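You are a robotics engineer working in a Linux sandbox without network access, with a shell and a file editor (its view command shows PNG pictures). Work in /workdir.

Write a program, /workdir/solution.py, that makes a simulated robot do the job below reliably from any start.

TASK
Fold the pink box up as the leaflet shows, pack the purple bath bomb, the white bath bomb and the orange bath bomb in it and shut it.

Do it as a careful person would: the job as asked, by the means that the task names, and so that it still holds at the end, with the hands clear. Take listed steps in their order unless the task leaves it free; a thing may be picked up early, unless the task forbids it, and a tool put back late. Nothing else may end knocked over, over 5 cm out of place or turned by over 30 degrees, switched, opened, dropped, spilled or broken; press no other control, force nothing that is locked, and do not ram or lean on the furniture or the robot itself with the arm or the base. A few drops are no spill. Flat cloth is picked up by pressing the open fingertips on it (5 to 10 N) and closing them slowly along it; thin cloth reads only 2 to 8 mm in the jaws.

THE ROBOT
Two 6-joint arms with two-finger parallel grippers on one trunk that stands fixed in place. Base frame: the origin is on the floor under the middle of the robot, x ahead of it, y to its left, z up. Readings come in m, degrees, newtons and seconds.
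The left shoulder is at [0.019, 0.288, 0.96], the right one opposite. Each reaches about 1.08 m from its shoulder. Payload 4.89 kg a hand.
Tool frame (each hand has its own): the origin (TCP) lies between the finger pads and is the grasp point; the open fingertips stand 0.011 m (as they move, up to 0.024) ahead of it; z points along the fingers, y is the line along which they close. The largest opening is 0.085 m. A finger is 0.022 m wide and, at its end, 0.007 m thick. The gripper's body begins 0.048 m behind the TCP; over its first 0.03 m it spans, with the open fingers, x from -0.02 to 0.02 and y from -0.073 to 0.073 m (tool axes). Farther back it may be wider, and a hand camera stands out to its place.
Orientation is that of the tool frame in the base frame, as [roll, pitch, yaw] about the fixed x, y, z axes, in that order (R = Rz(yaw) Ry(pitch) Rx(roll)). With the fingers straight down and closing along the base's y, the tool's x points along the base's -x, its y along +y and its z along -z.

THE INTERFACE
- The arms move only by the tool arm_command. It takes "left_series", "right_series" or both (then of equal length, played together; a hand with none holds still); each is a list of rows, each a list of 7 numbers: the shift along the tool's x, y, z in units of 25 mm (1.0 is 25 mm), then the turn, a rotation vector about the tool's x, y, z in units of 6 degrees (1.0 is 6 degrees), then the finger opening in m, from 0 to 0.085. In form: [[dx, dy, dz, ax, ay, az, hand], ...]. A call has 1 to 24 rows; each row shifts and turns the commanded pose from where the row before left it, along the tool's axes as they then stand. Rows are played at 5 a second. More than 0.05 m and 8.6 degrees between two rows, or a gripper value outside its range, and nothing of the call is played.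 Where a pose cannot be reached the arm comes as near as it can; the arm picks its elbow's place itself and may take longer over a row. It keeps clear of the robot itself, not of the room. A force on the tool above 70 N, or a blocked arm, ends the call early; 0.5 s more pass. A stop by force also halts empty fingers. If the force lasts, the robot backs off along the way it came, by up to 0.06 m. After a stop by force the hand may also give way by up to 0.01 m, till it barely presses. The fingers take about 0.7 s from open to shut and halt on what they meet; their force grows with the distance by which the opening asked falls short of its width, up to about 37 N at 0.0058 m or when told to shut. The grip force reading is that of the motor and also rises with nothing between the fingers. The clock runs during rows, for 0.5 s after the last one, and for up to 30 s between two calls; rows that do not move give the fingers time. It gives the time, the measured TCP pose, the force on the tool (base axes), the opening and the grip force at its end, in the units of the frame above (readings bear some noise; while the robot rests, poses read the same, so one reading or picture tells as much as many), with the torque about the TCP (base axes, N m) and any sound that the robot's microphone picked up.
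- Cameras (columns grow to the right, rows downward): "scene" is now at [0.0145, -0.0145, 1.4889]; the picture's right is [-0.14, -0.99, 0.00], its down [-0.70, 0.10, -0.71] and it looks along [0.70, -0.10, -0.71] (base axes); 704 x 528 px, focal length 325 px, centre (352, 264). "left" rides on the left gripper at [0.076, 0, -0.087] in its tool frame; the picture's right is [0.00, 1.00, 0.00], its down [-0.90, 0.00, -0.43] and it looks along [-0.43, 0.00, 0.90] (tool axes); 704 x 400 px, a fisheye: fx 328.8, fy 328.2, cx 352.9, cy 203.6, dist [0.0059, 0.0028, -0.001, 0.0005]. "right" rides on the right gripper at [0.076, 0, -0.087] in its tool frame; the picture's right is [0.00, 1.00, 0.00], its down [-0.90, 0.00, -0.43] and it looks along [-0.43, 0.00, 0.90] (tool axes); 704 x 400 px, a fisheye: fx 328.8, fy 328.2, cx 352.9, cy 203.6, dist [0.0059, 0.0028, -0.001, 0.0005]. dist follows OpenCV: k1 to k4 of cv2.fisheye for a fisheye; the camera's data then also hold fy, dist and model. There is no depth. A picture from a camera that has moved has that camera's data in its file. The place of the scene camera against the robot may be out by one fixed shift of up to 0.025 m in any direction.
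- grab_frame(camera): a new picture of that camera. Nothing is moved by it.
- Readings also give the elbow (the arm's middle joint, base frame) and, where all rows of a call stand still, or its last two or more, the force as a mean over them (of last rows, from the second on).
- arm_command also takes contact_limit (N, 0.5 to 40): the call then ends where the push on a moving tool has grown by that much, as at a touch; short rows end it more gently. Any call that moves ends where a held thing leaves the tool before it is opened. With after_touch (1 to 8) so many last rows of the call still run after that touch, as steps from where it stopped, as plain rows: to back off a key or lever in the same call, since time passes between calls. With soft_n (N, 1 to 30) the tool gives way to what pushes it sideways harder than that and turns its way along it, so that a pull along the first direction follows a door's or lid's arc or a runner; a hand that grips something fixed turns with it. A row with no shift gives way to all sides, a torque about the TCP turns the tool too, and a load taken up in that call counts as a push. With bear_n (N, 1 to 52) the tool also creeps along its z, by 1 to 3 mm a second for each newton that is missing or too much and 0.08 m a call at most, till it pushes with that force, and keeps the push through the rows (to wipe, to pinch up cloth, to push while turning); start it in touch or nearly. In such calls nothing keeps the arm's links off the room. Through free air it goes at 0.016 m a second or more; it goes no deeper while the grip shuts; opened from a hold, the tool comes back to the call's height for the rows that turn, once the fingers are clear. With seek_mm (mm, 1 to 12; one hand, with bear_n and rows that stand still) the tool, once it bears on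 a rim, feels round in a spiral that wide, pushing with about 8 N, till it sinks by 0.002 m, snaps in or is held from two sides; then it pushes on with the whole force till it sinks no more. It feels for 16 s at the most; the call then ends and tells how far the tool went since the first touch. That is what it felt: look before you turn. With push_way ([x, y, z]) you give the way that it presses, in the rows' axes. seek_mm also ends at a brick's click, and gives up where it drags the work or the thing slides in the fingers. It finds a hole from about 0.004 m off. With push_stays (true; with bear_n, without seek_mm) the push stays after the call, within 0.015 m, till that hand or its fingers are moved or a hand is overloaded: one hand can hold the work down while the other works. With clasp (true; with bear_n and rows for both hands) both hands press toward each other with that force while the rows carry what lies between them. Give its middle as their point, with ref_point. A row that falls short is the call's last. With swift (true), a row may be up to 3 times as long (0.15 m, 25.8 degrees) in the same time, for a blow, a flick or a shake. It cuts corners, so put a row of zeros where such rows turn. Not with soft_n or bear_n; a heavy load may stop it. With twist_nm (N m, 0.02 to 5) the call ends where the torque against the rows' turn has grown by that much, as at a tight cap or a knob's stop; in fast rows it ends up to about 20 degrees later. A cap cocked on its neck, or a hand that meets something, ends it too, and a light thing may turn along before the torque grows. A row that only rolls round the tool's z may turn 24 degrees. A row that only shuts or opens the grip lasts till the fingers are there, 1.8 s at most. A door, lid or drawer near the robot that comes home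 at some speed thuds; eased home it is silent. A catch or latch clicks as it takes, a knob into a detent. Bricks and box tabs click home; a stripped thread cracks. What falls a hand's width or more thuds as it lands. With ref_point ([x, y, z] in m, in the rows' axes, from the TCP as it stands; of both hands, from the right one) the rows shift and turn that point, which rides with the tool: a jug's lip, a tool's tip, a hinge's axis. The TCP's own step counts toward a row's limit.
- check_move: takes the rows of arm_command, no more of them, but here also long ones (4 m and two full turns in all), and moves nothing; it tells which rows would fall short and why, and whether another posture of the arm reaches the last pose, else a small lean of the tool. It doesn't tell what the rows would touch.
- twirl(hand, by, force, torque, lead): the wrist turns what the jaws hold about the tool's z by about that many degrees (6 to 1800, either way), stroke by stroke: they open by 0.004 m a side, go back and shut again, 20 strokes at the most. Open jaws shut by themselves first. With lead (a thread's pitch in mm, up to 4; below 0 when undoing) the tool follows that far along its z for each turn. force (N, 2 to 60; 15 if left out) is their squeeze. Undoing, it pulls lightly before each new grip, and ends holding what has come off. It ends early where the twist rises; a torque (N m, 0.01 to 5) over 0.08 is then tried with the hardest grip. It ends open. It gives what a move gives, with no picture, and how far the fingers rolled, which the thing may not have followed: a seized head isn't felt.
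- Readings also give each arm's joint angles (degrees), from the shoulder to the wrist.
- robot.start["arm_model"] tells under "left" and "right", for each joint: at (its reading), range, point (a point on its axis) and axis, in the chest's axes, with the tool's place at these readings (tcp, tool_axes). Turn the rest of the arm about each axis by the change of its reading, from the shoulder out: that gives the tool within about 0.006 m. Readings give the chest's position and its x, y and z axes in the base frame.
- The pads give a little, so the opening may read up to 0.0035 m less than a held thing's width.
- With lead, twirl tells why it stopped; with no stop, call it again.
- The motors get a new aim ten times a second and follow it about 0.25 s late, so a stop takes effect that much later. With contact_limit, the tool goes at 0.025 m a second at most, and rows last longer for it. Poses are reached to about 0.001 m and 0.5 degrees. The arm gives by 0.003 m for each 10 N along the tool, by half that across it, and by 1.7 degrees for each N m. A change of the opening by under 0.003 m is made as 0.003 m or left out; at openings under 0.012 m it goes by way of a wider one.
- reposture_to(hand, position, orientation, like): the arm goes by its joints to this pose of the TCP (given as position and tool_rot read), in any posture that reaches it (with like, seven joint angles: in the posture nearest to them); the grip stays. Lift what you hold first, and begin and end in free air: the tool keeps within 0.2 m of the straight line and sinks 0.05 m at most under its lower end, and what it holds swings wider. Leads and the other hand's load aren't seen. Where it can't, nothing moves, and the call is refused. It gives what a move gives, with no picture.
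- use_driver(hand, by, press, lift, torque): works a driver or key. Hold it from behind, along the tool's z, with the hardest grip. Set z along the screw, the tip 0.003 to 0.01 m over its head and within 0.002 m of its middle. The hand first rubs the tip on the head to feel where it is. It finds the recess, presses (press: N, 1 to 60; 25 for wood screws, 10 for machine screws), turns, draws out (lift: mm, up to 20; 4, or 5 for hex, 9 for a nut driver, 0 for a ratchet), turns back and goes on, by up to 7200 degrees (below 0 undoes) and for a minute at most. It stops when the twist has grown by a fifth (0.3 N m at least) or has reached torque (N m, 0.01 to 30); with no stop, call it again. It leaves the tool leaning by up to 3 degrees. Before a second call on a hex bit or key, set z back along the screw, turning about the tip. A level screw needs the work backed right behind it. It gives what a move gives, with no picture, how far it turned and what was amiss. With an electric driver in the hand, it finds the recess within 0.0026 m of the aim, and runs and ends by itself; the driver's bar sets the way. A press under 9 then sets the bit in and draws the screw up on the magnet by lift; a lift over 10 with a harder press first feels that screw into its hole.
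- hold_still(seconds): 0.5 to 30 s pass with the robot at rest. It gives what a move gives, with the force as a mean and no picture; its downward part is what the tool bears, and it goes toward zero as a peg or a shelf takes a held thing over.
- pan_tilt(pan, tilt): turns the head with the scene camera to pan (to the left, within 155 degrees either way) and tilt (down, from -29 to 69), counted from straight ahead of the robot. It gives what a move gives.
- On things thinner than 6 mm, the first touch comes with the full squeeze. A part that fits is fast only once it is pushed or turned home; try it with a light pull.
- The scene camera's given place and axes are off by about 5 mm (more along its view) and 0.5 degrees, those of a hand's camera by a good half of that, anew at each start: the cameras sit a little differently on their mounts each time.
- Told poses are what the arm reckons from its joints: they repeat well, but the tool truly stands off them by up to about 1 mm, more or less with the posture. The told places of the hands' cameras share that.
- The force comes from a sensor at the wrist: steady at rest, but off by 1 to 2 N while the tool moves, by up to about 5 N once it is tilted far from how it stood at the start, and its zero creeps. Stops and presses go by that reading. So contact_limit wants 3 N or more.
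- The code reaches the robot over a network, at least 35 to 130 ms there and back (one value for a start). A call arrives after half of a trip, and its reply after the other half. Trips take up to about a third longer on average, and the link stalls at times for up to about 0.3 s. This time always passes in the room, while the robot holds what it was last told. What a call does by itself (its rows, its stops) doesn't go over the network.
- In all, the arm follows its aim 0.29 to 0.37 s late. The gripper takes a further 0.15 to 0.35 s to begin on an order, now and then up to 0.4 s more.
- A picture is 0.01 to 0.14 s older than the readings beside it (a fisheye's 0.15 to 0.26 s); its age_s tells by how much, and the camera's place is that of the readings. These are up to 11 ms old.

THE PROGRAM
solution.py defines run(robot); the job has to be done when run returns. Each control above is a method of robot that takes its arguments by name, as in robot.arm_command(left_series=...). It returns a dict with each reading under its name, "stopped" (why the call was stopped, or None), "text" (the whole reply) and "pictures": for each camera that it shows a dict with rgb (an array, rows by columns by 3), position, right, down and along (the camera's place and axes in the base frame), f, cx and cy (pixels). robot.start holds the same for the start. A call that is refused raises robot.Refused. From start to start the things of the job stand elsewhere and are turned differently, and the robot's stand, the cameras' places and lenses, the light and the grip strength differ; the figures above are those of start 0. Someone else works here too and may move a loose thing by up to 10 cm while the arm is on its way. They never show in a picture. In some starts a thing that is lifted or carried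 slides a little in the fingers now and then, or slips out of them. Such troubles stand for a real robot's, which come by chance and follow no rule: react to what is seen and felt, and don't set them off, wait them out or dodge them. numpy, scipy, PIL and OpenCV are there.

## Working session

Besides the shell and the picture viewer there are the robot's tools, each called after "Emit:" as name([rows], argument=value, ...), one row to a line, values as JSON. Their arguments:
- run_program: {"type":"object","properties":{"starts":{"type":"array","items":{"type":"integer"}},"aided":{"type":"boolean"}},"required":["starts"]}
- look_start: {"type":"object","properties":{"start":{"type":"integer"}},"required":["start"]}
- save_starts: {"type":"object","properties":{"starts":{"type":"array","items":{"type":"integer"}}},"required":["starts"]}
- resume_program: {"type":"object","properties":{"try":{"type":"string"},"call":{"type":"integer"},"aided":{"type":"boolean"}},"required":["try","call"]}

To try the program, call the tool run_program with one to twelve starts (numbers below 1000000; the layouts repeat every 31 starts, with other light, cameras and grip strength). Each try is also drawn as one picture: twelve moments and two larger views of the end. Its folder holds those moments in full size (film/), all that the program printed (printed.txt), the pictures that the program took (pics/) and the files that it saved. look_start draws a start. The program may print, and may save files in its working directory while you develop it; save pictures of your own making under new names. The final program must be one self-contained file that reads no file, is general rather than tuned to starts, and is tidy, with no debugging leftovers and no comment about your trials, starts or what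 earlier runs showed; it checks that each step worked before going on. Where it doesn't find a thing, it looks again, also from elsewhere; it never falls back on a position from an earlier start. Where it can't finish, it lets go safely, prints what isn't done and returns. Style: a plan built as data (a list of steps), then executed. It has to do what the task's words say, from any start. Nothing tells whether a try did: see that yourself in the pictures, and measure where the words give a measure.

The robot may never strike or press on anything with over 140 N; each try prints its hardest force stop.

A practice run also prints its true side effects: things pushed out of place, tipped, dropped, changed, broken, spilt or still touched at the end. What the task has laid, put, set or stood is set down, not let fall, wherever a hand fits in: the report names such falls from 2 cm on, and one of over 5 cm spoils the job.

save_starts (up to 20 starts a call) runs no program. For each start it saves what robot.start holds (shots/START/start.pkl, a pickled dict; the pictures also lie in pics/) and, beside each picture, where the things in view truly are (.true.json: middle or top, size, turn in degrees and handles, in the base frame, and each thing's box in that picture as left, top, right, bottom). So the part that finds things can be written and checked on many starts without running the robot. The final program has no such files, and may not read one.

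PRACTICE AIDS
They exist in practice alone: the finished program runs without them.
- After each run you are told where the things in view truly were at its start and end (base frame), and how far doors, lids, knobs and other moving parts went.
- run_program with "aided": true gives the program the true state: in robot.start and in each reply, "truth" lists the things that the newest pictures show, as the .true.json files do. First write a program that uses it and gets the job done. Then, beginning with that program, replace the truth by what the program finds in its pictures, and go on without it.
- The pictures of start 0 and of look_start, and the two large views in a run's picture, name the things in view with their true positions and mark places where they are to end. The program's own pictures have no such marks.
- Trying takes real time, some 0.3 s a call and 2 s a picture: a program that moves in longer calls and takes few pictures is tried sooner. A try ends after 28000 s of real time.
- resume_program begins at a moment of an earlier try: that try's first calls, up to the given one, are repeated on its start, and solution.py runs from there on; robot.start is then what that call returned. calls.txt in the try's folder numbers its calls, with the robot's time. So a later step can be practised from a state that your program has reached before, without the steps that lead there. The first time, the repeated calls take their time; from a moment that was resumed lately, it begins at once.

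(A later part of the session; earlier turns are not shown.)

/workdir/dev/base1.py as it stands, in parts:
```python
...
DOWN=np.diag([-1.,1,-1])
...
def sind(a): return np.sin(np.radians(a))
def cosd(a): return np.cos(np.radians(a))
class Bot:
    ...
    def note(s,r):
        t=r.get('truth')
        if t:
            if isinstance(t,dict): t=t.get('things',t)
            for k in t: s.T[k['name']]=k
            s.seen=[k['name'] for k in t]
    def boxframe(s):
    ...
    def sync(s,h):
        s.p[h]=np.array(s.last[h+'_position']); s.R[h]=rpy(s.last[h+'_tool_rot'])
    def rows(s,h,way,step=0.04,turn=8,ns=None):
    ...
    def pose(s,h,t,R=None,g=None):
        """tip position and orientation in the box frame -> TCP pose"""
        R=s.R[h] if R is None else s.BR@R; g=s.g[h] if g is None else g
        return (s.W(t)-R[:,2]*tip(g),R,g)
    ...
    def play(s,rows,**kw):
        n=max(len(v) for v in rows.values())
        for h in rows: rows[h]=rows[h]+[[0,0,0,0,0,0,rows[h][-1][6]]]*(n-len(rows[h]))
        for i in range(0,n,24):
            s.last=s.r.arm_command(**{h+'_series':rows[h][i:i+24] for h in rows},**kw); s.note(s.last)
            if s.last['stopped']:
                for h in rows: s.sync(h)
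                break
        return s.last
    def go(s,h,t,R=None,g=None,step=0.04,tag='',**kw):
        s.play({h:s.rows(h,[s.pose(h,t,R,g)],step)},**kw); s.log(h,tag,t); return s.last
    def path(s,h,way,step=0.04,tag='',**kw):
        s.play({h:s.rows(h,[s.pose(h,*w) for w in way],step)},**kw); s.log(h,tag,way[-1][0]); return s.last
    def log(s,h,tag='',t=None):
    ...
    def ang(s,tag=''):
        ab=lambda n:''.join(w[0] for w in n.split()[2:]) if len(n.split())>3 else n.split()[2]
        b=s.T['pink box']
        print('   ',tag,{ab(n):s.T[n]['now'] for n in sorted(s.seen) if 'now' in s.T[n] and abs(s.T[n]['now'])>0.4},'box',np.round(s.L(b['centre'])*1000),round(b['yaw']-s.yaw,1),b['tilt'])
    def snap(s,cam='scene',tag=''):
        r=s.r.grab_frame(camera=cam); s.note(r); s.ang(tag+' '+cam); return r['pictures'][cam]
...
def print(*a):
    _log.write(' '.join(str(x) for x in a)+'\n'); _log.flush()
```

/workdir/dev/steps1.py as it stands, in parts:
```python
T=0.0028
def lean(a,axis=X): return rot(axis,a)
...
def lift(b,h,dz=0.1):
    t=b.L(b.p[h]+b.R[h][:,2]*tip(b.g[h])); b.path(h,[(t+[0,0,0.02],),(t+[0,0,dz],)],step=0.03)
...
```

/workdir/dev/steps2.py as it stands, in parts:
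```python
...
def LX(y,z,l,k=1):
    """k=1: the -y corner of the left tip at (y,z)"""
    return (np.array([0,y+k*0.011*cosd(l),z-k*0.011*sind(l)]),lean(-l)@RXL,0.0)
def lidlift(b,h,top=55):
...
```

```bash
cd /workdir; sed -n 9,16p runs/029*/log.txt; ls runs/029*/film v; tail -32 runs/029*/calls.txt | cut -c1-120
```

```text
350s pinch l tip[ -0.2 298.3  18.6] err[-0.2 -0.2 -0.4] F[0.5 0.9 0.5] g2.8 
357s lift l tip[ -0.3 192.8 185.6] err[-0.3 -1.   0.6] F[0.5 3.1 2.9] g3.2 
     {'bw': 17.5, 'fw': 89.5, 'iw': 85.1, 'lbe': 88.1, 'lfe': 89.6, 'llw': 96.6, 'ls': 89.9, 'lid': 50.6, 'lf': 29.6, 'rbe': 88.1, 'rs': 89.9, 'wt': 95.3} box [-1. -1.  1.] -0.3 0
361s down l tip[  0.3 269.9 107.3] err[ 0.3 -1.3  0.4] F[ 1.3  0.8 -0.7] g3.2 
     {'fw': 89.5, 'iw': 85.0, 'lbe': 88.1, 'lfe': 89.6, 'llw': 96.5, 'ls': 89.9, 'lid': 17.1, 'lf': 93.1, 'rbe': 88.1, 'rlw': 97.6, 'rs': 89.9, 'wt': 95.3} box [ 0. -1.  3.] -0.3 1
363s free l tip[  0.  243.7 149.5] err[ 0.  -1.   0.2] F[1.7 1.4 0.1] g40.0 
     {'fw': 89.5, 'iw': 85.0, 'lbe': 88.1, 'lfe': 89.6, 'llw': 96.5, 'ls': 89.9, 'lid': 17.1, 'lf': 75.0, 'rbe': 88.1, 'rlw': 97.6, 'rs': 89.9, 'wt': 95.3} box [ 0. -1.  2.] -0.3 0
367s  l tip[  0.8 339.2 215.4] err[ 0.8 -1.1 -0.8] F[ 0.3 -1.5 -0.1] g0.0 
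runs/029_start1/film:
00_220s.png
01_232s.png
02_247s.png
03_267s.png
04_283s.png
05_300s.png
06_321s.png
07_336s.png
08_356s.png
09_374s.png
10_383s.png
11_383s.png

v:
all0.png
all1.png
blank.png
leaf.png
leaf2.png
m.png
map0.png
map1.png
rect.png
129 316.1 s arm_command
130 320.5 s arm_command
131 322.3 s arm_command
132 332.9 s hold_still
133 335.6 s arm_command
134 335.7 s grab_frame
135 335.8 s grab_frame
136 337.6 s arm_command
137 339.6 s arm_command
138 340.6 s arm_command
139 342.1 s arm_command
140 343.8 s arm_command
141 344.8 s arm_command
142 346.0 s arm_command
143 347.4 s arm_command
144 350.0 s arm_command
145 355.6 s arm_command
146 357.4 s arm_command
147 360.8 s arm_command
148 363.1 s arm_command
149 367.4 s arm_command
150 369.2 s arm_command
151 373.4 s arm_command
152 373.6 s grab_frame
153 374.6 s arm_command
154 375.6 s arm_command
155 376.6 s arm_command
156 378.8 s arm_command
157 380.8 s arm_command
158 381.8 s arm_command
159 382.8 s arm_command
160 382.9 s grab_frame
```

View /workdir/runs/029_start1/film.png

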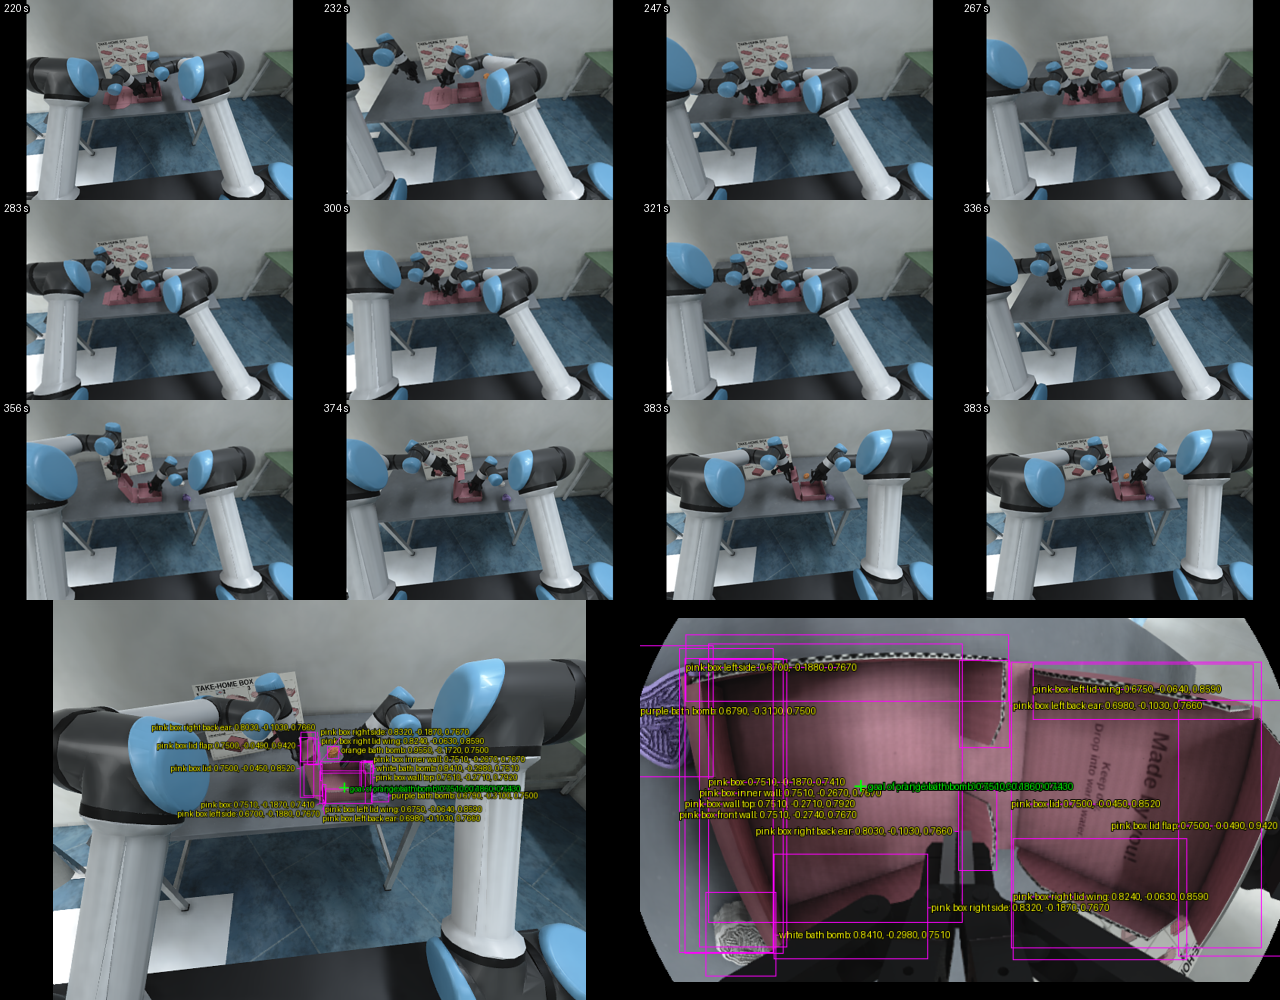

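```bash
cd /workdir; python3 - <<'E'
s=open('dev/base1.py').read()
s=s.replace("""        s.play({h:s.rows(h,[s.pose(h,*w) for w in way],step)},**kw); s.log(h,tag,way[-1][0]); return s.last""",
"""        out=[]; R=s.BR.T@s.R[h]; g=s.g[h]
        for w in way:
            if len(w)>1 and w[1] is not None: R=w[1]
            if len(w)>2: g=w[2]
            out.append(s.pose(h,w[0],R,g))
        s.play({h:s.rows(h,out,step)},**kw); s.log(h,tag,way[-1][0]); return s.last""")
s=s.replace("""        print('   ',tag,{""","""        if 'pink box lid' in s.seen:
            v=s.BR.T@(np.array(s.T['pink box lid']['pivot'])-b['centre']); tag+=' BW%.0f'%np.degrees(np.arctan2(v[2],v[1]-0.0866))
        print('   ',tag,{""")
open('dev/base1.py','w').write(s)
E
cat > dev/steps3.py <<'E'
def lidpt(bw,lid,s):
    t=bw+lid
    return (0.0866+0.0511*cosd(bw)+s*cosd(t)+0.0014*sind(t), 0.0014+0.0511*sind(bw)+s*sind(t)-0.0014*cosd(t))
def holdfront(b,h):
    R=lean(0)@DOWN
    b.go(h,[0,-0.083,0.12],R,0.04); b.sync(h)
    b.go(h,[0,-0.083,0.028],R,0.04)
    b.path(h,[([0,-0.083,0.026],R,0.0)]*6,tag='hold')
def unhold(b,h):
    R=DOWN
    b.path(h,[([0,-0.083,0.026],R,0.03)]*5+[([0,-0.083,0.07],R,0.03),([0,-0.2,0.12],R,0.03)],tag='unhold')
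E
./mk dev/base1.py dev/steps1.py dev/steps2.py dev/steps3.py <<'E'
def run(robot):
    b=Bot(robot); b.boxframe(); h='left'
    b.p['right']=b.p['right']-[0,0,0.0236]
    lift(b,'right',0.13); b.sync('right'); holdfront(b,'right'); b.snap()
    lidlift(b,h,55)
    b.path(h,[LX(0.33,0.22,20)]); b.path(h,[LX(0.33,0.06,45)]); b.sync(h)
    b.path(h,[LX(0.0866+r*cosd(a),r*sind(a),45) for a,r in [(15,0.225),(16,0.2),(25,0.195)]+[(a,0.193) for a in range(30,76,5)]],tag='up'); b.snap()
    for bw,lid,s in [(65,25,0.10),(72,20,0.06),(80,15,0.03),(88,12,0.01),(92,12,0.0)]:
        b.path(h,[LX(*lidpt(bw,lid,s),45)],step=0.01,tag=f'bw{bw}'); b.ang(); b.log('right','holder')
    b.last=b.r.hold_still(seconds=10); b.note(b.last); b.log(h,'held'); b.snap()
    b.path(h,[LX(*lidpt(bw,lid,s),45) for bw,lid,s in [(80,10,0.02),(70,8,0.06),(60,5,0.1),(50,0,0.14),(40,0,0.16)]],step=0.01); b.snap()
E
```

```text
(no output)
```

Emit:
resume_program(try="028_start1", call=135, aided=true)

```text
start 1: the program ran to its end; ended at 391 s after 24 calls; force stops 0; side effects: kueh box front is still touched; kueh box inner is still touched; picture: runs/030_start1/film.png
truly, at the start (base frame, m): pink box middle [0.752, -0.011, 0.741], turned 1.0 degrees; purple bath bomb middle [0.678, -0.289, 0.75], turned 148.0 degrees; pink box inside top [0.752, -0.009, 0.743], turned 1.0 degrees; white bath bomb middle [0.838, -0.285, 0.751], turned -41.0 degrees; orange bath bomb middle [0.955, -0.172, 0.75], turned 141.0 degrees; pink box left back ear middle [0.643, 0.099, 0.741], turned to 0.0 degrees (shut 90.0, open 0.0); pink box left side middle [0.645, -0.013, 0.741], turned to -0.0 degrees (shut 90.0, open 0.0); pink box left lid wing middle [0.652, 0.21, 0.741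], turned to 0.0 degrees (shut 90.0, open 0.0); pink box back wall middle [0.75, 0.101, 0.741], turned to -0.0 degrees (shut 90.0, open 0.0); pink box lid middle [0.749, 0.208, 0.741], turned to 0.0 degrees (shut 90.0, open 0.0); pink box left front ear middle [0.647, -0.125, 0.741], turned to -0.0 degrees (shut 90.0, open 0.0); pink box inner wall middle [0.755, -0.181, 0.741], turned to -0.0 degrees (shut 90.0, open 0.0); pink box lid flap middle [0.747, 0.311, 0.741], turned to 0.0 degrees (shut 90.0, open 0.0); pink box wall top middle [0.754, -0.152, 0.741], turned to -0.0 degrees (shut 90.0, open 0.0); pink box front wall middle [0.754, -0.123, 0.741], turned to -0.0 degrees (shut 90.0, open 0.0); pink box right back ear middle [0.857, 0.102, 0.741], turned to 0.0 degrees (shut 90.0, open 0.0)
truly, at the end (base frame, m): pink box middle [0.748, -0.011, 0.742], turned 1.0 degrees; purple bath bomb middle [0.678, -0.289, 0.75], turned 148.0 degrees; pink box inside top [0.748, -0.01, 0.743], turned 1.0 degrees; white bath bomb middle [0.838, -0.285, 0.751], turned -41.0 degrees; orange bath bomb middle [0.955, -0.172, 0.75], turned 141.0 degrees; pink box wall top middle [0.75, -0.095, 0.793], turned to 78.4 degrees (shut 90.0, open 0.0); pink box inner wall middle [0.75, -0.092, 0.769], turned to 101.9 degrees (shut 90.0, open 0.0); pink box front wall middle [0.75, -0.098, 0.767], turned to 89.8 degrees (shut 90.0, open 0.0); pink box left front ear middle [0.697, -0.096, 0.768], turned to 89.6 degrees (shut 90.0, open 0.0); pink box lid flap middle [0.742, 0.281, 0.793], turned to 97.0 degrees (shut 90.0, open 0.0); pink box right side middle [0.83, -0.01, 0.767], turned to 88.7 degrees (shut 90.0, open 0.0); pink box left side middle [0.666, -0.013, 0.767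], turned to 88.7 degrees (shut 90.0, open 0.0); pink box lid middle [0.744, 0.206, 0.761], turned to -0.6 degrees (shut 90.0, open 0.0); pink box right lid wing middle [0.818, 0.208, 0.781], turned to 97.6 degrees (shut 90.0, open 0.0); pink box left lid wing middle [0.669, 0.205, 0.781], turned to 96.5 degrees (shut 90.0, open 0.0); pink box right back ear middle [0.8, 0.074, 0.768], turned to 88.1 degrees (shut 90.0, open 0.0)
truly, parts that move: pink box left back ear turns from 90 (shut) to 0 (open) degrees: 0 at the start, 0 to 88.1 on the way, 88 at the end; pink box left side turns from 90 (shut) to 0 (open) degrees: -0 at the start, -0 to 88.8 on the way, 88.7 at the end; pink box left lid wing turns from 90 (shut) to 0 (open) degrees: 0 at the start, 0 to 96.6 on the way, 96.5 at the end; pink box back wall turns from 90 (shut) to 0 (open) degrees: -0 at the start, -0.2 to 32.7 on the way, 8.9 at the end; pink box lid turns from 90 (shut) to 0 (open) degrees: 0 at the start, -1.4 to 13.5 on the way, -0.6 at the end; pink box left front ear turns from 90 (shut) to 0 (open) degrees: -0 at the start, -0 to 89.6 on the way, 89.6 at the end; pink box inner wall turns from 90 (shut) to 0 (open) degrees: -0 at the start, -0 to 101.9 on the way, 101.9 at the end; pink box lid flap turns from 90 (shut) to 0 (open) degrees: 0 at the start, 0 to 97 on the way, 97 at the end
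```

```bash
cd /workdir; ./lg 260
```

```text
338s r tip[-2.4 191.4 110.4] err[-2.5 1.6 0.1] F[0.2 -1. 0.7] g0.0 dR1.3
340s r tip[-0.2 -82.3 120.8] err[-0.2 0.7 0.8] F[-0.3 0. 0.7] g40.0 
341s r tip[0.7 -84. 27.8] err[0.7 -1. -0.2] F[-0. -0.2 0.5] g40.0 
344s hold r tip[0.6 -83.9 25.8] err[0.6 -0.9 -0.2] F[0.1 -0.2 1.3] g9.6  scene BW0 {fw:89.7 iw:101.1 lbe:88.1 llw:96.6 ls:88.7 lf:96.9 rbe:88.1 rlw:97.6 rs:88.7 wt:79.3} box [-1. -0. 2.] -0.2 0
347s l tip[0.7 298.5 98.2] err[0.7 0. -0.8] F[1.1 1.2 0.5] g30.0 
348s l tip[-0.4 298.1 19.3] err[-0.4 -0.4 0.3] F[1. 1.1 0.5] g30.0 
351s pinch l tip[-0.4 298.2 19.1] err[-0.4 -0.3 0.1] F[0.5 1.1 0.9] g2.8 
354s lift l tip[-0.9 226. 162.8] err[-0.9 32.3 -22.3] F[2.6 2.5 0.5] g2.8 left hand out of reach approached as far as the arm can:row 10 (row 10:the arm would meet the other arm; short by 0.019 m and 5.0 degrees) dR10.7 BW34 {bw:32.7 fw:90.5 iw:101.6 lbe:88.1 
356s down l tip[0.2 287. 72.] err[0.2 15.8 -34.9] F[1.6 2.3 0.4] g2.8 dR10.6 BW13 {bw:13.2 fw:89.9 iw:101.8 lbe:88.1 llw:96.5 ls:88.8 lid:1.9 lf:96.4 rbe:88.1 rlw:97.6 rs:88.8 wt:78.6} box [-1. -0. 2.] -0.2 0
358s free l tip[-0.6 269.5 118.4] err[-0.6 24.8 -30.9] F[0.8 2.2 -0.2] g40.0 dR10.6 BW7 {bw:7.1 fw:89.8 iw:101.8 lbe:88.0 llw:96.5 ls:88.8 lid:-1.3 lf:96.5 rbe:88.1 rlw:97.6 rs:88.8 wt:78.6} box [-1. -0. 2.] -0.2 0
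361s l tip[-0.2 375.2 166.3] err[-0.2 34.8 -50.] F[-0.3 -2. 1.] g0.0 dR10.7
363s l tip[0.4 343.7 8.7] err[0.4 5.9 -43.5] F[-3.2 -5.4 12.9] g0.0 dR9.8
367s up l tip[-1.3 145.4 178.4] err[-1.3 1. -0.3] F[-0.4 -2.5 1.3] g0.0 dR1.1 scene BW8 {bw:8.9 iw:101.9 lbe:88.0 llw:96.5 ls:88.8 lid:-0.6 lf:97.0 rbe:88.1 rlw:97.6 rs:88.8 wt:78.5} box [-2. -0. 2.] -0.2 0
369s bw65 l tip[-1.3 118.3 140.] err[-1.3 0.9 0.] F[-0.5 -3.9 1.7] g0.0 dR1.1 BW8 {bw:8.9 iw:101.9 lbe:88.0 llw:96.5 ls:88.8 lid:-0.6 lf:97.0 rbe:88.1 rlw:97.6 rs:88.8 wt:78.5} box [-2. -0. 2.] -0.2 0
369s holder r tip[0.5 -83.8 25.9] F[-0.7 0. 0.6] g9.6 
370s bw72 l tip[-1.1 109.5 102.3] err[-1.1 0.1 0.1] F[-0.7 -3.3 1.5] g0.0 dR1.2 BW8 {bw:8.9 iw:101.9 lbe:88.0 llw:96.5 ls:88.8 lid:-0.6 lf:97.0 rbe:88.1 rlw:97.6 rs:88.8 wt:78.5} box [-2. -0. 2.] -0.2 0
370s holder r tip[0.6 -83.8 26.] F[-0.8 -0.2 0.7] g9.6 
372s bw80 l tip[-2.3 102. 74.3] err[-2.3 -0. 0.3] F[-1.3 -3.4 1.6] g0.0 dR1.1 BW8 {bw:8.9 iw:101.9 lbe:88.0 llw:96.5 ls:88.8 lid:-0.6 lf:97.0 rbe:88.1 rlw:97.6 rs:88.8 wt:78.5} box [-2. -0. 2.] -0.2 0
372s holder r tip[0.6 -83.8 25.9] F[-0.7 0.3 0.4] g9.6 
373s bw88 l tip[-1.7 96.2 55.3] err[-1.7 0.4 0.5] F[-0.7 -3.9 2.6] g0.0 dR1.1 BW8 {bw:8.9 iw:101.9 lbe:88.0 llw:96.5 ls:88.8 lid:-0.6 lf:97.0 rbe:88.1 rlw:97.6 rs:88.8 wt:78.5} box [-2. -0. 2.] -0.2 0
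373s holder r tip[0.6 -83.8 25.9] F[-0.7 0.1 0.9] g9.6 
374s bw92 l tip[-2.4 93.5 45.] err[-2.4 -0.5 -0.1] F[-0.3 -3.5 1.4] g0.0 dR1.1 BW8 {bw:8.9 iw:101.9 lbe:88.0 llw:96.5 ls:88.8 lid:-0.6 lf:97.0 rbe:88.1 rlw:97.6 rs:88.8 wt:78.5} box [-2. -0. 2.] -0.2 0
374s holder r tip[0.6 -83.8 25.9] F[-0.7 -0.1 0.7] g9.6 
385s held l tip[-2.5 93.4 44.9] F[-0.1 -3.4 1.7] g0.0  scene BW8 {bw:8.9 iw:101.9 lbe:88.0 llw:96.5 ls:88.7 lid:-0.6 lf:97.0 rbe:88.1 rlw:97.6 rs:88.7 wt:78.4} box [-2. -0. 2.] -0.2 0
391s l tip[-1.3 258.3 125.9] err[-1.3 1.3 -2.3] F[-0.6 -4.2 1.6] g0.0 dR1.2 scene BW8 {bw:8.9 fw:89.8 iw:101.9 lbe:88.0 llw:96.5 ls:88.7 lid:-0.6 lf:97.0 rbe:88.1 rlw:97.6 rs:88.7 wt:78.4} box [-2. -0. 2.] -0.2 0
```

```bash
cd /workdir; python3 - <<'E'
s=open('dev/base1.py').read()
s=s.replace("if s.last['stopped']:\n","if s.last['stopped'] or 'out of reach' in s.last['text']:\n")
open('dev/base1.py','w').write(s)
E
cat >> dev/steps3.py <<'E'
def lidlift(b,h,top=33):
    O=np.array([0,0.0866,0.0014]); R0=lean(7)@DOWN; p0=np.array([0,0.2985,0.022])
    b.go(h,p0+[0,0,0.08],R0,0.03); b.sync(h)
    b.go(h,p0,R0,0.03)
    b.path(h,[(p0,R0,0.0)]*6,tag='pinch')
    at=lambda a,g=0.0:(O+lean(a)@(p0-O),lean(a*0.9)@R0,g)
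    b.path(h,[at(a) for a in np.linspace(5,top,6)]+[at(top)]*18,tag='lift'); b.ang()
    b.path(h,[at(a) for a in np.linspace(top,14,4)]+[at(14,0.03)]*4,tag='down'); b.ang()
    p,R,g=at(14,0.03)
    b.path(h,[(p-R[:,2]*0.05,R,0.03)],tag='free'); b.ang()
E
./mk dev/base1.py dev/steps1.py dev/steps2.py dev/steps3.py <<'E'
def run(robot):
    b=Bot(robot); b.boxframe(); h='left'
    b.p['right']=b.p['right']-[0,0,0.0236]
    lift(b,'right',0.13); b.sync('right'); holdfront(b,'right'); b.snap()
    lidlift(b,h)
    b.path(h,[LX(0.315,0.14,20)]); b.sync(h); b.path(h,[LX(0.315,0.016,25)])
    b.path(h,[LX(0.0866+r*cosd(a),r*sind(a),np.interp(a,[15,50],[25,45])) for a,r in [(5,0.2),(15,0.198),(25,0.195)]+[(a,0.193) for a in range(30,76,5)]],tag='up'); b.snap()
    for bw,lid,s in [(65,25,0.10),(72,20,0.06),(80,15,0.03),(88,12,0.01),(92,12,0.0)]:
        b.path(h,[LX(*lidpt(bw,lid,s),45)],step=0.01,tag=f'bw{bw}'); b.ang(); b.log('right','holder')
    b.last=b.r.hold_still(seconds=10); b.note(b.last); b.log(h,'held'); b.snap()
    b.path(h,[LX(*lidpt(bw,lid,s),45) for bw,lid,s in [(80,10,0.02),(70,8,0.06),(60,5,0.1),(50,0,0.14),(40,0,0.16)]],step=0.01); b.snap()
E
```

```text
(no output)
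```

Emit:
resume_program(try="028_start1", call=135, aided=true)

```text
start 1: the program ran to its end; ended at 393 s after 24 calls; force stops 0; side effects: kueh box front is still touched; kueh box inner is still touched; picture: runs/031_start1/film.png
truly, at the start (base frame, m): pink box middle [0.752, -0.011, 0.741], turned 1.0 degrees; purple bath bomb middle [0.678, -0.289, 0.75], turned 148.0 degrees; pink box inside top [0.752, -0.009, 0.743], turned 1.0 degrees; white bath bomb middle [0.838, -0.285, 0.751], turned -41.0 degrees; orange bath bomb middle [0.955, -0.172, 0.75], turned 141.0 degrees; pink box left back ear middle [0.643, 0.099, 0.741], turned to 0.0 degrees (shut 90.0, open 0.0); pink box left side middle [0.645, -0.013, 0.741], turned to -0.0 degrees (shut 90.0, open 0.0); pink box left lid wing middle [0.652, 0.21, 0.741], turned to 0.0 degrees (shut 90.0, open 0.0); pink box back wall middle [0.75, 0.101, 0.741], turned to -0.0 degrees (shut 90.0, open 0.0); pink box lid middle [0.749, 0.208, 0.741], turned to 0.0 degrees (shut 90.0, open 0.0); pink box left front ear middle [0.647, -0.125, 0.741], turned to -0.0 degrees (shut 90.0, open 0.0); pink box inner wall middle [0.755, -0.181, 0.741], turned to -0.0 degrees (shut 90.0, open 0.0); pink box lid flap middle [0.747, 0.311, 0.741], turned to 0.0 degrees (shut 90.0, open 0.0); pink box wall top middle [0.754, -0.152, 0.741], turned to -0.0 degrees (shut 90.0, open 0.0); pink box front wall middle [0.754, -0.123, 0.741], turned to -0.0 degrees (shut 90.0, open 0.0); pink box right back ear middle [0.857, 0.102, 0.741], turned to 0.0 degrees (shut 90.0, open 0.0)
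truly, at the end (base frame, m): pink box middle [0.748, -0.011, 0.742], turned 1.0 degrees; purple bath bomb middle [0.678, -0.289, 0.75], turned 148.0 degrees; pink box inside top [0.748, -0.01, 0.743], turned 1.0 degrees; white bath bomb middle [0.838, -0.285, 0.751], turned -41.0 degrees; orange bath bomb middle [0.955, -0.172, 0.75], turned 141.0 degrees; pink box wall top middle [0.75, -0.095, 0.793], turned to 78.6 degrees (shut 90.0, open 0.0); pink box inner wall middle [0.75, -0.091, 0.769], turned to 101.8 degrees (shut 90.0, open 0.0); pink box front wall middle [0.75, -0.098, 0.767], turned to 89.9 degrees (shut 90.0, open 0.0); pink box left front ear middle [0.698, -0.096, 0.768], turned to 89.6 degrees (shut 90.0, open 0.0); pink box lid flap middle [0.742, 0.285, 0.777], turned to 97.0 degrees (shut 90.0, open 0.0); pink box right side middle [0.831, -0.01, 0.767], turned to 88.7 degrees (shut 90.0, open 0.0); pink box left side middle [0.666, -0.013, 0.767], turned to 88.7 degrees (shut 90.0, open 0.0); pink box lid middle [0.744, 0.208, 0.751], turned to -0.8 degrees (shut 90.0, open 0.0); pink box right lid wing middle [0.818, 0.211, 0.771], turned to 97.6 degrees (shut 90.0, open 0.0); pink box left lid wing middle [0.669, 0.208, 0.771], turned to 96.5 degrees (shut 90.0, open 0.0); pink box right back ear middle [0.8, 0.074, 0.768], turned to 88.1 degrees (shut 90.0, open 0.0)
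truly, parts that move: pink box left back ear turns from 90 (shut) to 0 (open) degrees: 0 at the start, 0 to 88.1 on the way, 88 at the end; pink box left side turns from 90 (shut) to 0 (open) degrees: -0 at the start, -0 to 88.8 on the way, 88.7 at the end; pink box left lid wing turns from 90 (shut) to 0 (open) degrees: 0 at the start, 0 to 96.6 on the way, 96.5 at the end; pink box back wall turns from 90 (shut) to 0 (open) degrees: -0 at the start, -0.2 to 21.6 on the way, 4.6 at the end; pink box lid turns from 90 (shut) to 0 (open) degrees: 0 at the start, -2.4 to 13.6 on the way, -0.8 at the end; pink box left front ear turns from 90 (shut) to 0 (open) degrees: -0 at the start, -0 to 89.6 on the way, 89.6 at the end; pink box inner wall turns from 90 (shut) to 0 (open) degrees: -0 at the start, -0 to 101.8 on the way, 101.8 at the end; pink box lid flap turns from 90 (shut) to 0 (open) degrees: 0 at the start, 0 to 97.1 on the way, 97 at the end
```

```bash
cd /workdir; ./lg 230 | sed 's/fw:[0-9.]* //; s/iw:[0-9.]* //; s/ wt:[0-9.]*//'
```

```text
338s r tip[-2.4 191.4 110.4] err[-2.5 1.6 0.1] F[0.2 -1. 0.7] g0.0 dR1.3
340s r tip[-0.2 -82.3 120.8] err[-0.2 0.7 0.8] F[-0.3 0. 0.7] g40.0 
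341s r tip[0.7 -84. 27.8] err[0.7 -1. -0.2] F[-0. -0.2 0.5] g40.0 
344s hold r tip[0.6 -83.9 25.8] err[0.6 -0.9 -0.2] F[0.1 -0.2 1.3] g9.6  scene BW0 {lbe:88.1 llw:96.6 ls:88.7 lf:96.9 rbe:88.1 rlw:97.6 rs:88.7} box [-1. -0. 2.] -0.2 0
346s l tip[0.7 298.6 101.2] err[0.7 0.1 -0.8] F[1.1 1.2 0.3] g30.0 
348s l tip[-0.3 298.9 22.6] err[-0.3 0.4 0.6] F[0.7 0.6 0.7] g30.0 
351s pinch l tip[-0.4 297.9 22.1] err[-0.4 -0.6 0.1] F[0.4 1.1 1.] g2.8 
356s lift l tip[-1. 253.2 134.6] err[-1. 0.2 0.6] F[1.1 3.2 -1.3] g2.8  BW24 {bw:21.6 lbe:88.1 llw:96.6 ls:88.8 lid:13.6 lf:90.9 rbe:88.1 rlw:97.6 rs:88.8} box [-1. -0. 2.] -0.2 1
359s down l tip[-0.5 287.2 73.6] err[-0.5 0. 0.9] F[1.2 2. -0.2] g30.0  BW2 {bw:2.5 lbe:88.0 llw:96.5 ls:88.8 lid:-2.4 lf:94.8 rbe:88.1 rlw:97.6 rs:88.8} box [-1. -1. 2.] -0.2 0
361s free l tip[-0.5 270.1 120.4] err[-0.5 -0.3 0.6] F[0.9 2.2 -0.1] g30.0  BW2 {bw:2.5 lbe:88.0 llw:96.5 ls:88.8 lid:-2.4 lf:94.8 rbe:88.1 rlw:97.6 rs:88.8} box [-1. -0. 2.] -0.2 0
364s l tip[-0.6 325.1 137.1] err[-0.6 -0.2 0.9] F[0.1 -0.9 0.7] g0.0 
366s l tip[-0.1 324.7 10.7] err[-0.1 -0.3 -0.6] F[0.4 -1.8 0.2] g0.0 
369s up l tip[0.2 144.5 178.6] err[0.2 0.2 -0.1] F[-0.5 -3.6 1.7] g0.0  scene BW5 {bw:4.6 lbe:88.0 llw:96.5 ls:88.8 lid:-0.8 lf:97.0 rbe:88.1 rlw:97.6 rs:88.8} box [-2. -0. 2.] -0.2 0
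371s bw65 l tip[-0.4 118.1 140.1] err[-0.4 0.7 0.1] F[-0.9 -3.5 2.5] g0.0  BW5 {bw:4.6 lbe:88.0 llw:96.5 ls:88.8 lid:-0.8 lf:97.0 rbe:88.1 rlw:97.6 rs:88.8} box [-2. -0. 2.] -0.2 0
371s holder r tip[0.6 -83.7 25.9] F[0.1 0.7 0.8] g9.6 
373s bw72 l tip[-0.4 109.9 102.7] err[-0.4 0.4 0.5] F[-0.5 -3.3 1.3] g0.0  BW3 {bw:4.6 lbe:88.0 llw:96.5 ls:88.8 lid:-0.8 lf:97.0 rbe:88.1 rlw:97.6 rs:88.8} box [-2. -0. 2.] -0.2 0
373s holder r tip[0.6 -83.7 25.9] F[-0.1 0.8 0.9] g9.6 
374s bw80 l tip[-0.5 101.9 74.4] err[-0.5 -0.1 0.4] F[-0.8 -3.7 2.4] g0.0  BW3 {bw:4.6 lbe:88.0 llw:96.5 ls:88.8 lid:-0.8 lf:97.0 rbe:88.1 rlw:97.6 rs:88.8} box [-2. -0. 2.] -0.2 0
374s holder r tip[0.6 -83.7 25.9] F[-0.4 0.6 1.] g9.6 
376s bw88 l tip[-0.4 96.1 55.1] err[-0.4 0.3 0.3] F[-0.4 -3.8 1.5] g0.0  BW3 {bw:4.6 lbe:88.0 llw:96.5 ls:88.8 lid:-0.8 lf:97.0 rbe:88.1 rlw:97.6 rs:88.8} box [-2. -0. 2.] -0.2 0
376s holder r tip[0.6 -83.7 25.9] F[-0.5 0.8 0.7] g9.6 
376s bw92 l tip[-0.7 94.2 45.2] err[-0.7 0.3 0.2] F[-0.8 -3.7 2.4] g0.0  BW5 {bw:4.6 lbe:88.0 llw:96.5 ls:88.8 lid:-0.8 lf:97.0 rbe:88.1 rlw:97.6 rs:88.8} box [-2. -0. 2.] -0.2 0
376s holder r tip[0.6 -83.7 25.8] F[0. 0.8 0.9] g9.6 
387s held l tip[-0.7 94.3 44.8] F[-0.6 -3.2 1.9] g0.0  scene BW3 {bw:4.6 lbe:88.0 llw:96.5 ls:88.7 lid:-0.8 lf:97.0 rbe:88.1 rlw:97.6 rs:88.7} box [-2. -0. 2.] -0.2 0
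393s l tip[0.1 257.9 128.] err[0.1 1. -0.2] F[-1. -3.8 1.2] g0.0  scene BW3 {bw:4.6 lbe:88.0 llw:96.5 ls:88.7 lid:-0.8 lf:97.0 rbe:88.1 rlw:97.6 rs:88.7} box [-2. -0. 2.] -0.2 0
```

```bash
cd /workdir; cat >> dev/steps3.py <<'E'
def lidlift(b,h,top=40):
    O=np.array([0,0.0866,0.0014]); R0=lean(7)@DOWN; p0=np.array([0,0.2985,0.022])
    b.go(h,p0+[0,0,0.08],R0,0.03); b.sync(h)
    b.go(h,p0,R0,0.03)
    b.path(h,[(p0,R0,0.0)]*6,tag='pinch')
    at=lambda a,g=0.0,t=0.003:(O+lean(a)@(p0-O+[0,t,0]),lean(a*0.8)@R0,g)
    b.path(h,[at(a) for a in np.linspace(5,top,6)]+[at(top)]*18,tag='lift'); b.ang()
    b.path(h,[at(a,t=0) for a in np.linspace(top,22,4)]+[at(22,0.03,0)]*4,tag='down'); b.ang()
    p,R,g=at(22,0.03,0)
    b.path(h,[(p-R[:,2]*0.05,R,0.03)],tag='free'); b.ang()
E
./mk dev/base1.py dev/steps1.py dev/steps2.py dev/steps3.py <<'E'
def run(robot):
    b=Bot(robot); b.boxframe(); h='left'
    b.p['right']=b.p['right']-[0,0,0.0236]
    lift(b,'right',0.13); b.sync('right'); holdfront(b,'right'); b.snap()
    lidlift(b,h)
    b.path(h,[LX(0.315,0.14,20)]); b.sync(h); b.path(h,[LX(0.315,0.011,20),LX(0.288,0.011,20)]); b.ang()
    b.path(h,[LX(0.0866+r*cosd(a),r*sind(a),np.interp(a,[15,50],[20,45])) for a,r in [(5,0.2),(15,0.198),(25,0.195)]+[(a,0.193) for a in range(30,76,5)]],tag='up'); b.snap()
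    for bw,lid,s in [(65,25,0.10),(72,20,0.06),(80,15,0.03),(88,12,0.01),(92,12,0.0)]:
        b.path(h,[LX(*lidpt(bw,lid,s),45)],step=0.01,tag=f'bw{bw}'); b.ang(); b.log('right','holder')
    b.last=b.r.hold_still(seconds=10); b.note(b.last); b.log(h,'held'); b.snap()
    b.path(h,[LX(*lidpt(bw,lid,s),45) for bw,lid,s in [(80,10,0.02),(70,8,0.06),(60,5,0.1),(50,0,0.14),(40,0,0.16)]],step=0.01); b.snap()
E
```

```text
(no output)
```

Emit:
resume_program(try="028_start1", call=135, aided=true)

```text
start 1: the program ran to its end; ended at 393 s after 24 calls; force stops 0; side effects: kueh box front is still touched; kueh box inner is still touched; picture: runs/032_start1/film.png
truly, at the start (base frame, m): pink box middle [0.752, -0.011, 0.741], turned 1.0 degrees; purple bath bomb middle [0.678, -0.289, 0.75], turned 148.0 degrees; pink box inside top [0.752, -0.009, 0.743], turned 1.0 degrees; white bath bomb middle [0.838, -0.285, 0.751], turned -41.0 degrees; orange bath bomb middle [0.955, -0.172, 0.75], turned 141.0 degrees; pink box left back ear middle [0.643, 0.099, 0.741], turned to 0.0 degrees (shut 90.0, open 0.0); pink box left side middle [0.645, -0.013, 0.741], turned to -0.0 degrees (shut 90.0, open 0.0); pink box left lid wing middle [0.652, 0.21, 0.741], turned to 0.0 degrees (shut 90.0, open 0.0); pink box back wall middle [0.75, 0.101, 0.741], turned to -0.0 degrees (shut 90.0, open 0.0); pink box lid middle [0.749, 0.208, 0.741], turned to 0.0 degrees (shut 90.0, open 0.0); pink box left front ear middle [0.647, -0.125, 0.741], turned to -0.0 degrees (shut 90.0, open 0.0); pink box inner wall middle [0.755, -0.181, 0.741], turned to -0.0 degrees (shut 90.0, open 0.0); pink box lid flap middle [0.747, 0.311, 0.741], turned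 to 0.0 degrees (shut 90.0, open 0.0); pink box wall top middle [0.754, -0.152, 0.741], turned to -0.0 degrees (shut 90.0, open 0.0); pink box front wall middle [0.754, -0.123, 0.741], turned to -0.0 degrees (shut 90.0, open 0.0); pink box right back ear middle [0.857, 0.102, 0.741], turned to 0.0 degrees (shut 90.0, open 0.0)
truly, at the end (base frame, m): pink box middle [0.749, -0.011, 0.742], turned 1.0 degrees; purple bath bomb middle [0.678, -0.289, 0.75], turned 148.0 degrees; pink box inside top [0.749, -0.009, 0.743], turned 1.0 degrees; white bath bomb middle [0.838, -0.285, 0.751], turned -41.0 degrees; orange bath bomb middle [0.955, -0.172, 0.75], turned 141.0 degrees; pink box wall top middle [0.75, -0.094, 0.793], turned to 78.7 degrees (shut 90.0, open 0.0); pink box inner wall middle [0.75, -0.091, 0.769], turned to 101.7 degrees (shut 90.0, open 0.0); pink box front wall middle [0.751, -0.097, 0.767], turned to 89.7 degrees (shut 90.0, open 0.0); pink box left front ear middle [0.698, -0.095, 0.768], turned to 89.6 degrees (shut 90.0, open 0.0); pink box right side middle [0.831, -0.009, 0.767], turned to 88.8 degrees (shut 90.0, open 0.0); pink box left side middle [0.667, -0.012, 0.767], turned to 88.8 degrees (shut 90.0, open 0.0); pink box lid middle [0.746, 0.134, 0.831], turned to 75.0 degrees (shut 90.0, open 0.0); pink box lid flap middle [0.746, 0.12, 0.912], turned to 95.7 degrees (shut 90.0, open 0.0); pink box right lid wing middle [0.82, 0.116, 0.837], turned to 97.6 degrees (shut 90.0, open 0.0); pink box left lid wing middle [0.671, 0.113, 0.837], turned to 96.6 degrees (shut 90.0, open 0.0); pink box right back ear middle [0.801, 0.071, 0.768], turned to 95.2 degrees (shut 90.0, open 0.0)
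truly, parts that move: pink box left back ear turns from 90 (shut) to 0 (open) degrees: 0 at the start, 0 to 161.2 on the way, 95.3 at the end; pink box left side turns from 90 (shut) to 0 (open) degrees: -0 at the start, -0 to 88.8 on the way, 88.8 at the end; pink box left lid wing turns from 90 (shut) to 0 (open) degrees: 0 at the start, 0 to 109.4 on the way, 96.6 at the end; pink box back wall turns from 90 (shut) to 0 (open) degrees: -0 at the start, -0.2 to 28.2 on the way, 9.7 at the end; pink box lid turns from 90 (shut) to 0 (open) degrees: 0 at the start, -4 to 126.9 on the way, 75 at the end; pink box left front ear turns from 90 (shut) to 0 (open) degrees: -0 at the start, -0 to 89.6 on the way, 89.6 at the end; pink box inner wall turns from 90 (shut) to 0 (open) degrees: -0 at the start, -0 to 101.7 on the way, 101.7 at the end; pink box lid flap turns from 90 (shut) to 0 (open) degrees: 0 at the start, 0 to 97.3 on the way, 95.7 at the end
```

```bash
cd /workdir; ./lg 230 | sed 's/fw:[0-9.]* //; s/iw:[0-9.]* //; s/ wt:[0-9.]*//' | tail -n +8
```

```text
350s pinch l tip[-0.1 298.4 21.5] err[-0.1 -0.1 -0.5] F[1.2 2.2 0.7] g2.8 
356s lift l tip[-0.5 238.7 155.2] err[-0.5 0.7 -0.1] F[1.7 3.8 0.5] g2.8  BW30 {bw:28.2 lbe:88.1 llw:96.6 ls:88.8 lid:13.6 lf:86.2 rbe:88.1 rlw:97.6 rs:88.8} box [-2. -0. 3.] -0.2 1
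359s down l tip[0.1 275.1 100.2] err[0.1 -0.2 0.3] F[0.8 1.6 0.1] g30.0  BW4 {bw:4.8 lbe:88.0 llw:96.5 ls:88.8 lid:-2.3 lf:92.6 rbe:88.1 rlw:97.6 rs:88.8} box [-1. -0. 2.] -0.2 0
360s free l tip[-0.4 254.7 145.5] err[-0.4 0.2 0.2] F[1. 1.6 -0.8] g30.0  BW4 {bw:4.9 lbe:88.0 llw:96.5 ls:88.8 lid:-2.3 lf:92.6 rbe:88.1 rlw:97.6 rs:88.8} box [-1. -0. 2.] -0.2 0
364s l tip[0.2 325.6 136.2] err[0.2 0.3 0.] F[-0.3 -0.7 0.5] g0.0 
366s l tip[0.3 304.5 7.8] err[0.3 6.2 0.6] F[0.7 16. 1.] g0.0  BW6 {bw:6.4 lbe:88.0 llw:96.5 ls:88.8 lid:-4.0 lf:95.5 rbe:88.1 rlw:97.6 rs:88.8} box [0. -6. 2.] -0.2 0
369s up l tip[-0.7 144.2 178.5] err[-0.7 -0.1 -0.1] F[-0.6 -2.4 2.2] g0.0  scene BW23 {bw:24.3 lbe:88.0 llw:96.5 ls:88.8 lid:64.5 lf:95.7 rbe:88.0 rlw:97.6 rs:88.8} box [-1. -0. 2.] -0.2 0
371s bw65 l tip[-0.7 117.2 139.7] err[-0.7 -0.2 -0.2] F[-0.1 -3. 2.3] g0.0  BW19 {bw:19.1 lbe:88.0 llw:96.5 ls:88.8 lid:82.6 lf:95.7 rbe:88.0 rlw:97.6 rs:88.8} box [-1. -0. 1.] -0.2 0
371s holder r tip[-0.2 -83.4 24.9] F[-0.5 -1. 0.5] g9.6 
372s bw72 l tip[-0.3 110.2 103.] err[-0.3 0.8 0.7] F[-0.9 -0.1 5.3] g0.0  BW22 {bw:21.7 lbe:102.7 llw:96.5 ls:88.8 lid:87.9 lf:95.7 rbe:101.4 rlw:97.6 rs:88.8} box [-1. -1. 1.] -0.2 0
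372s holder r tip[0. -84.1 24.9] F[-1. -2.9 0.1] g9.6 
374s bw80 l tip[-0.4 102.1 75.] err[-0.4 0.1 1.] F[-0.6 -1.8 4.3] g0.0  BW16 {bw:15.9 lbe:141.8 llw:106.7 ls:88.8 lid:106.1 lf:95.7 rbe:141.0 rlw:107.2 rs:88.8} box [-1. -1. 1.] -0.2 0
374s holder r tip[0. -84. 24.9] F[-0.3 -3. 0.1] g9.6 
375s bw88 l tip[-0.8 96. 55.5] err[-0.8 0.2 0.7] F[-0.1 -2.2 4.] g0.0  BW11 {bw:10.3 lbe:159.5 llw:106.8 ls:88.8 lid:123.3 lf:95.7 rbe:158.8 rlw:107.5 rs:88.8} box [-1. -0. 1.] -0.2 0
375s holder r tip[-0.1 -83.5 24.9] F[-0. -2. -0.2] g9.6 
376s bw92 l tip[-0.5 95.8 51.] err[-0.5 1.8 6.] F[-2.8 1. 16.5] g0.0  BW8 {bw:8.9 lbe:161.2 llw:106.8 ls:88.8 lid:126.7 lf:95.7 rbe:160.6 rlw:107.4 rs:88.8} box [-1. -0. 2.] -0.2 0
376s holder r tip[-0.1 -83.6 25.4] F[0.5 -2.4 0.] g9.6 
387s held l tip[0.1 95.5 50.] F[-1.1 0.2 14.3] g0.0  scene BW8 {bw:8.6 lbe:158.8 llw:109.4 ls:88.8 lid:126.9 lf:95.7 rbe:158.6 rlw:109.5 rs:88.8} box [-1. -1. 2.] -0.2 0
393s l tip[-0.6 257. 127.8] err[-0.6 -0. -0.4] F[-0.9 -4.2 1.] g0.0  scene BW9 {bw:9.7 lbe:95.3 llw:96.6 ls:88.8 lid:75.0 lf:95.7 rbe:95.2 rlw:97.6 rs:88.8} box [-1. -0. 2.] -0.2 0
```

```bash
cd /workdir; cat >> dev/steps3.py <<'E'
def lidlift2(b,h):
    L=0.2156
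    b.path(h,[LX(0.312,0.10,0)]); b.sync(h)
    b.path(h,[LX(0.312,0.02,0),LX(0.312,0.0005,0),LX(0.0866+L-0.004,0.0,0)],step=0.01,tag='edge'); b.ang()
    for a,r in [(5,.211),(10,.211),(20,.211),(30,.211),(40,.2105),(50,.21),(60,.209),(70,.208),(80,.207),(90,.206)]:
        b.path(h,[LX(0.0866+r*cosd(a),r*sind(a),np.interp(a,[0,90],[0,10]))],step=0.01,tag=f'a{a}'); b.ang()
E
./mk dev/base1.py dev/steps1.py dev/steps2.py dev/steps3.py <<'E'
def run(robot):
    b=Bot(robot); b.boxframe(); h='left'
    b.p['right']=b.p['right']-[0,0,0.0236]
    lift(b,'right',0.13); b.sync('right'); holdfront(b,'right'); b.snap(); b.boxframe()
    lidlift2(b,h)
    b.last=b.r.hold_still(seconds=10); b.note(b.last); b.log(h,'held'); b.snap()
    b.path(h,[LX(0.0866+r*cosd(a),r*sind(a),10) for a,r in [(80,.21),(70,.212),(60,.215),(50,.22),(40,.225),(30,0.24)]],step=0.02); b.snap()
E
```

```text
(no output)
```

Emit:
resume_program(try="028_start1", call=135, aided=true)

```text
start 1: the program ran to its end; ended at 381 s after 21 calls; force stops 0; side effects: kueh box front is still touched; kueh box inner is still touched; picture: runs/033_start1/film.png
truly, at the start (base frame, m): pink box middle [0.752, -0.011, 0.741], turned 1.0 degrees; purple bath bomb middle [0.678, -0.289, 0.75], turned 148.0 degrees; pink box inside top [0.752, -0.009, 0.743], turned 1.0 degrees; white bath bomb middle [0.838, -0.285, 0.751], turned -41.0 degrees; orange bath bomb middle [0.955, -0.172, 0.75], turned 141.0 degrees; pink box left back ear middle [0.643, 0.099, 0.741], turned to 0.0 degrees (shut 90.0, open 0.0); pink box left side middle [0.645, -0.013, 0.741], turned to -0.0 degrees (shut 90.0, open 0.0); pink box left lid wing middle [0.652, 0.21, 0.741], turned to 0.0 degrees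 (shut 90.0, open 0.0); pink box back wall middle [0.75, 0.101, 0.741], turned to -0.0 degrees (shut 90.0, open 0.0); pink box lid middle [0.749, 0.208, 0.741], turned to 0.0 degrees (shut 90.0, open 0.0); pink box left front ear middle [0.647, -0.125, 0.741], turned to -0.0 degrees (shut 90.0, open 0.0); pink box inner wall middle [0.755, -0.181, 0.741], turned to -0.0 degrees (shut 90.0, open 0.0); pink box lid flap middle [0.747, 0.311, 0.741], turned to 0.0 degrees (shut 90.0, open 0.0); pink box wall top middle [0.754, -0.152, 0.741], turned to -0.0 degrees (shut 90.0, open 0.0); pink box front wall middle [0.754, -0.123, 0.741], turned to -0.0 degrees (shut 90.0, open 0.0); pink box right back ear middle [0.857, 0.102, 0.741], turned to 0.0 degrees (shut 90.0, open 0.0)
truly, at the end (base frame, m): pink box middle [0.749, -0.01, 0.742], turned 1.0 degrees; purple bath bomb middle [0.678, -0.289, 0.75], turned 148.0 degrees; pink box inside top [0.749, -0.009, 0.743], turned 1.0 degrees; white bath bomb middle [0.838, -0.285, 0.751], turned -41.0 degrees; orange bath bomb middle [0.955, -0.172, 0.75], turned 141.0 degrees; pink box wall top middle [0.751, -0.094, 0.793], turned to 79.3 degrees (shut 90.0, open 0.0); pink box inner wall middle [0.751, -0.091, 0.769], turned to 101.1 degrees (shut 90.0, open 0.0); pink box front wall middle [0.751, -0.097, 0.767], turned to 89.7 degrees (shut 90.0, open 0.0); pink box left front ear middle [0.698, -0.095, 0.768], turned to 89.6 degrees (shut 90.0, open 0.0); pink box lid flap middle [0.743, 0.274, 0.815], turned to 96.3 degrees (shut 90.0, open 0.0); pink box right side middle [0.831, -0.009, 0.767], turned to 88.8 degrees (shut 90.0, open 0.0); pink box left side middle [0.667, -0.012, 0.767], turned to 88.8 degrees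 (shut 90.0, open 0.0); pink box lid middle [0.745, 0.205, 0.771], turned to 12.3 degrees (shut 90.0, open 0.0); pink box right lid wing middle [0.819, 0.204, 0.791], turned to 97.6 degrees (shut 90.0, open 0.0); pink box left lid wing middle [0.67, 0.201, 0.791], turned to 96.5 degrees (shut 90.0, open 0.0); pink box right back ear middle [0.801, 0.075, 0.768], turned to 88.1 degrees (shut 90.0, open 0.0)
truly, parts that move: pink box left back ear turns from 90 (shut) to 0 (open) degrees: 0 at the start, 0 to 88.1 on the way, 88 at the end; pink box left side turns from 90 (shut) to 0 (open) degrees: -0 at the start, -0 to 88.8 on the way, 88.8 at the end; pink box left lid wing turns from 90 (shut) to 0 (open) degrees: 0 at the start, 0 to 96.6 on the way, 96.5 at the end; pink box back wall turns from 90 (shut) to 0 (open) degrees: -0 at the start, -0.2 to 35 on the way, 5.3 at the end; pink box lid turns from 90 (shut) to 0 (open) degrees: 0 at the start, 0 to 44 on the way, 12.3 at the end; pink box left front ear turns from 90 (shut) to 0 (open) degrees: -0 at the start, -0 to 89.6 on the way, 89.6 at the end; pink box inner wall turns from 90 (shut) to 0 (open) degrees: -0 at the start, -0 to 101.1 on the way, 101.1 at the end; pink box lid flap turns from 90 (shut) to 0 (open) degrees: 0 at the start, 0 to 96.9 on the way, 96.3 at the end
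```

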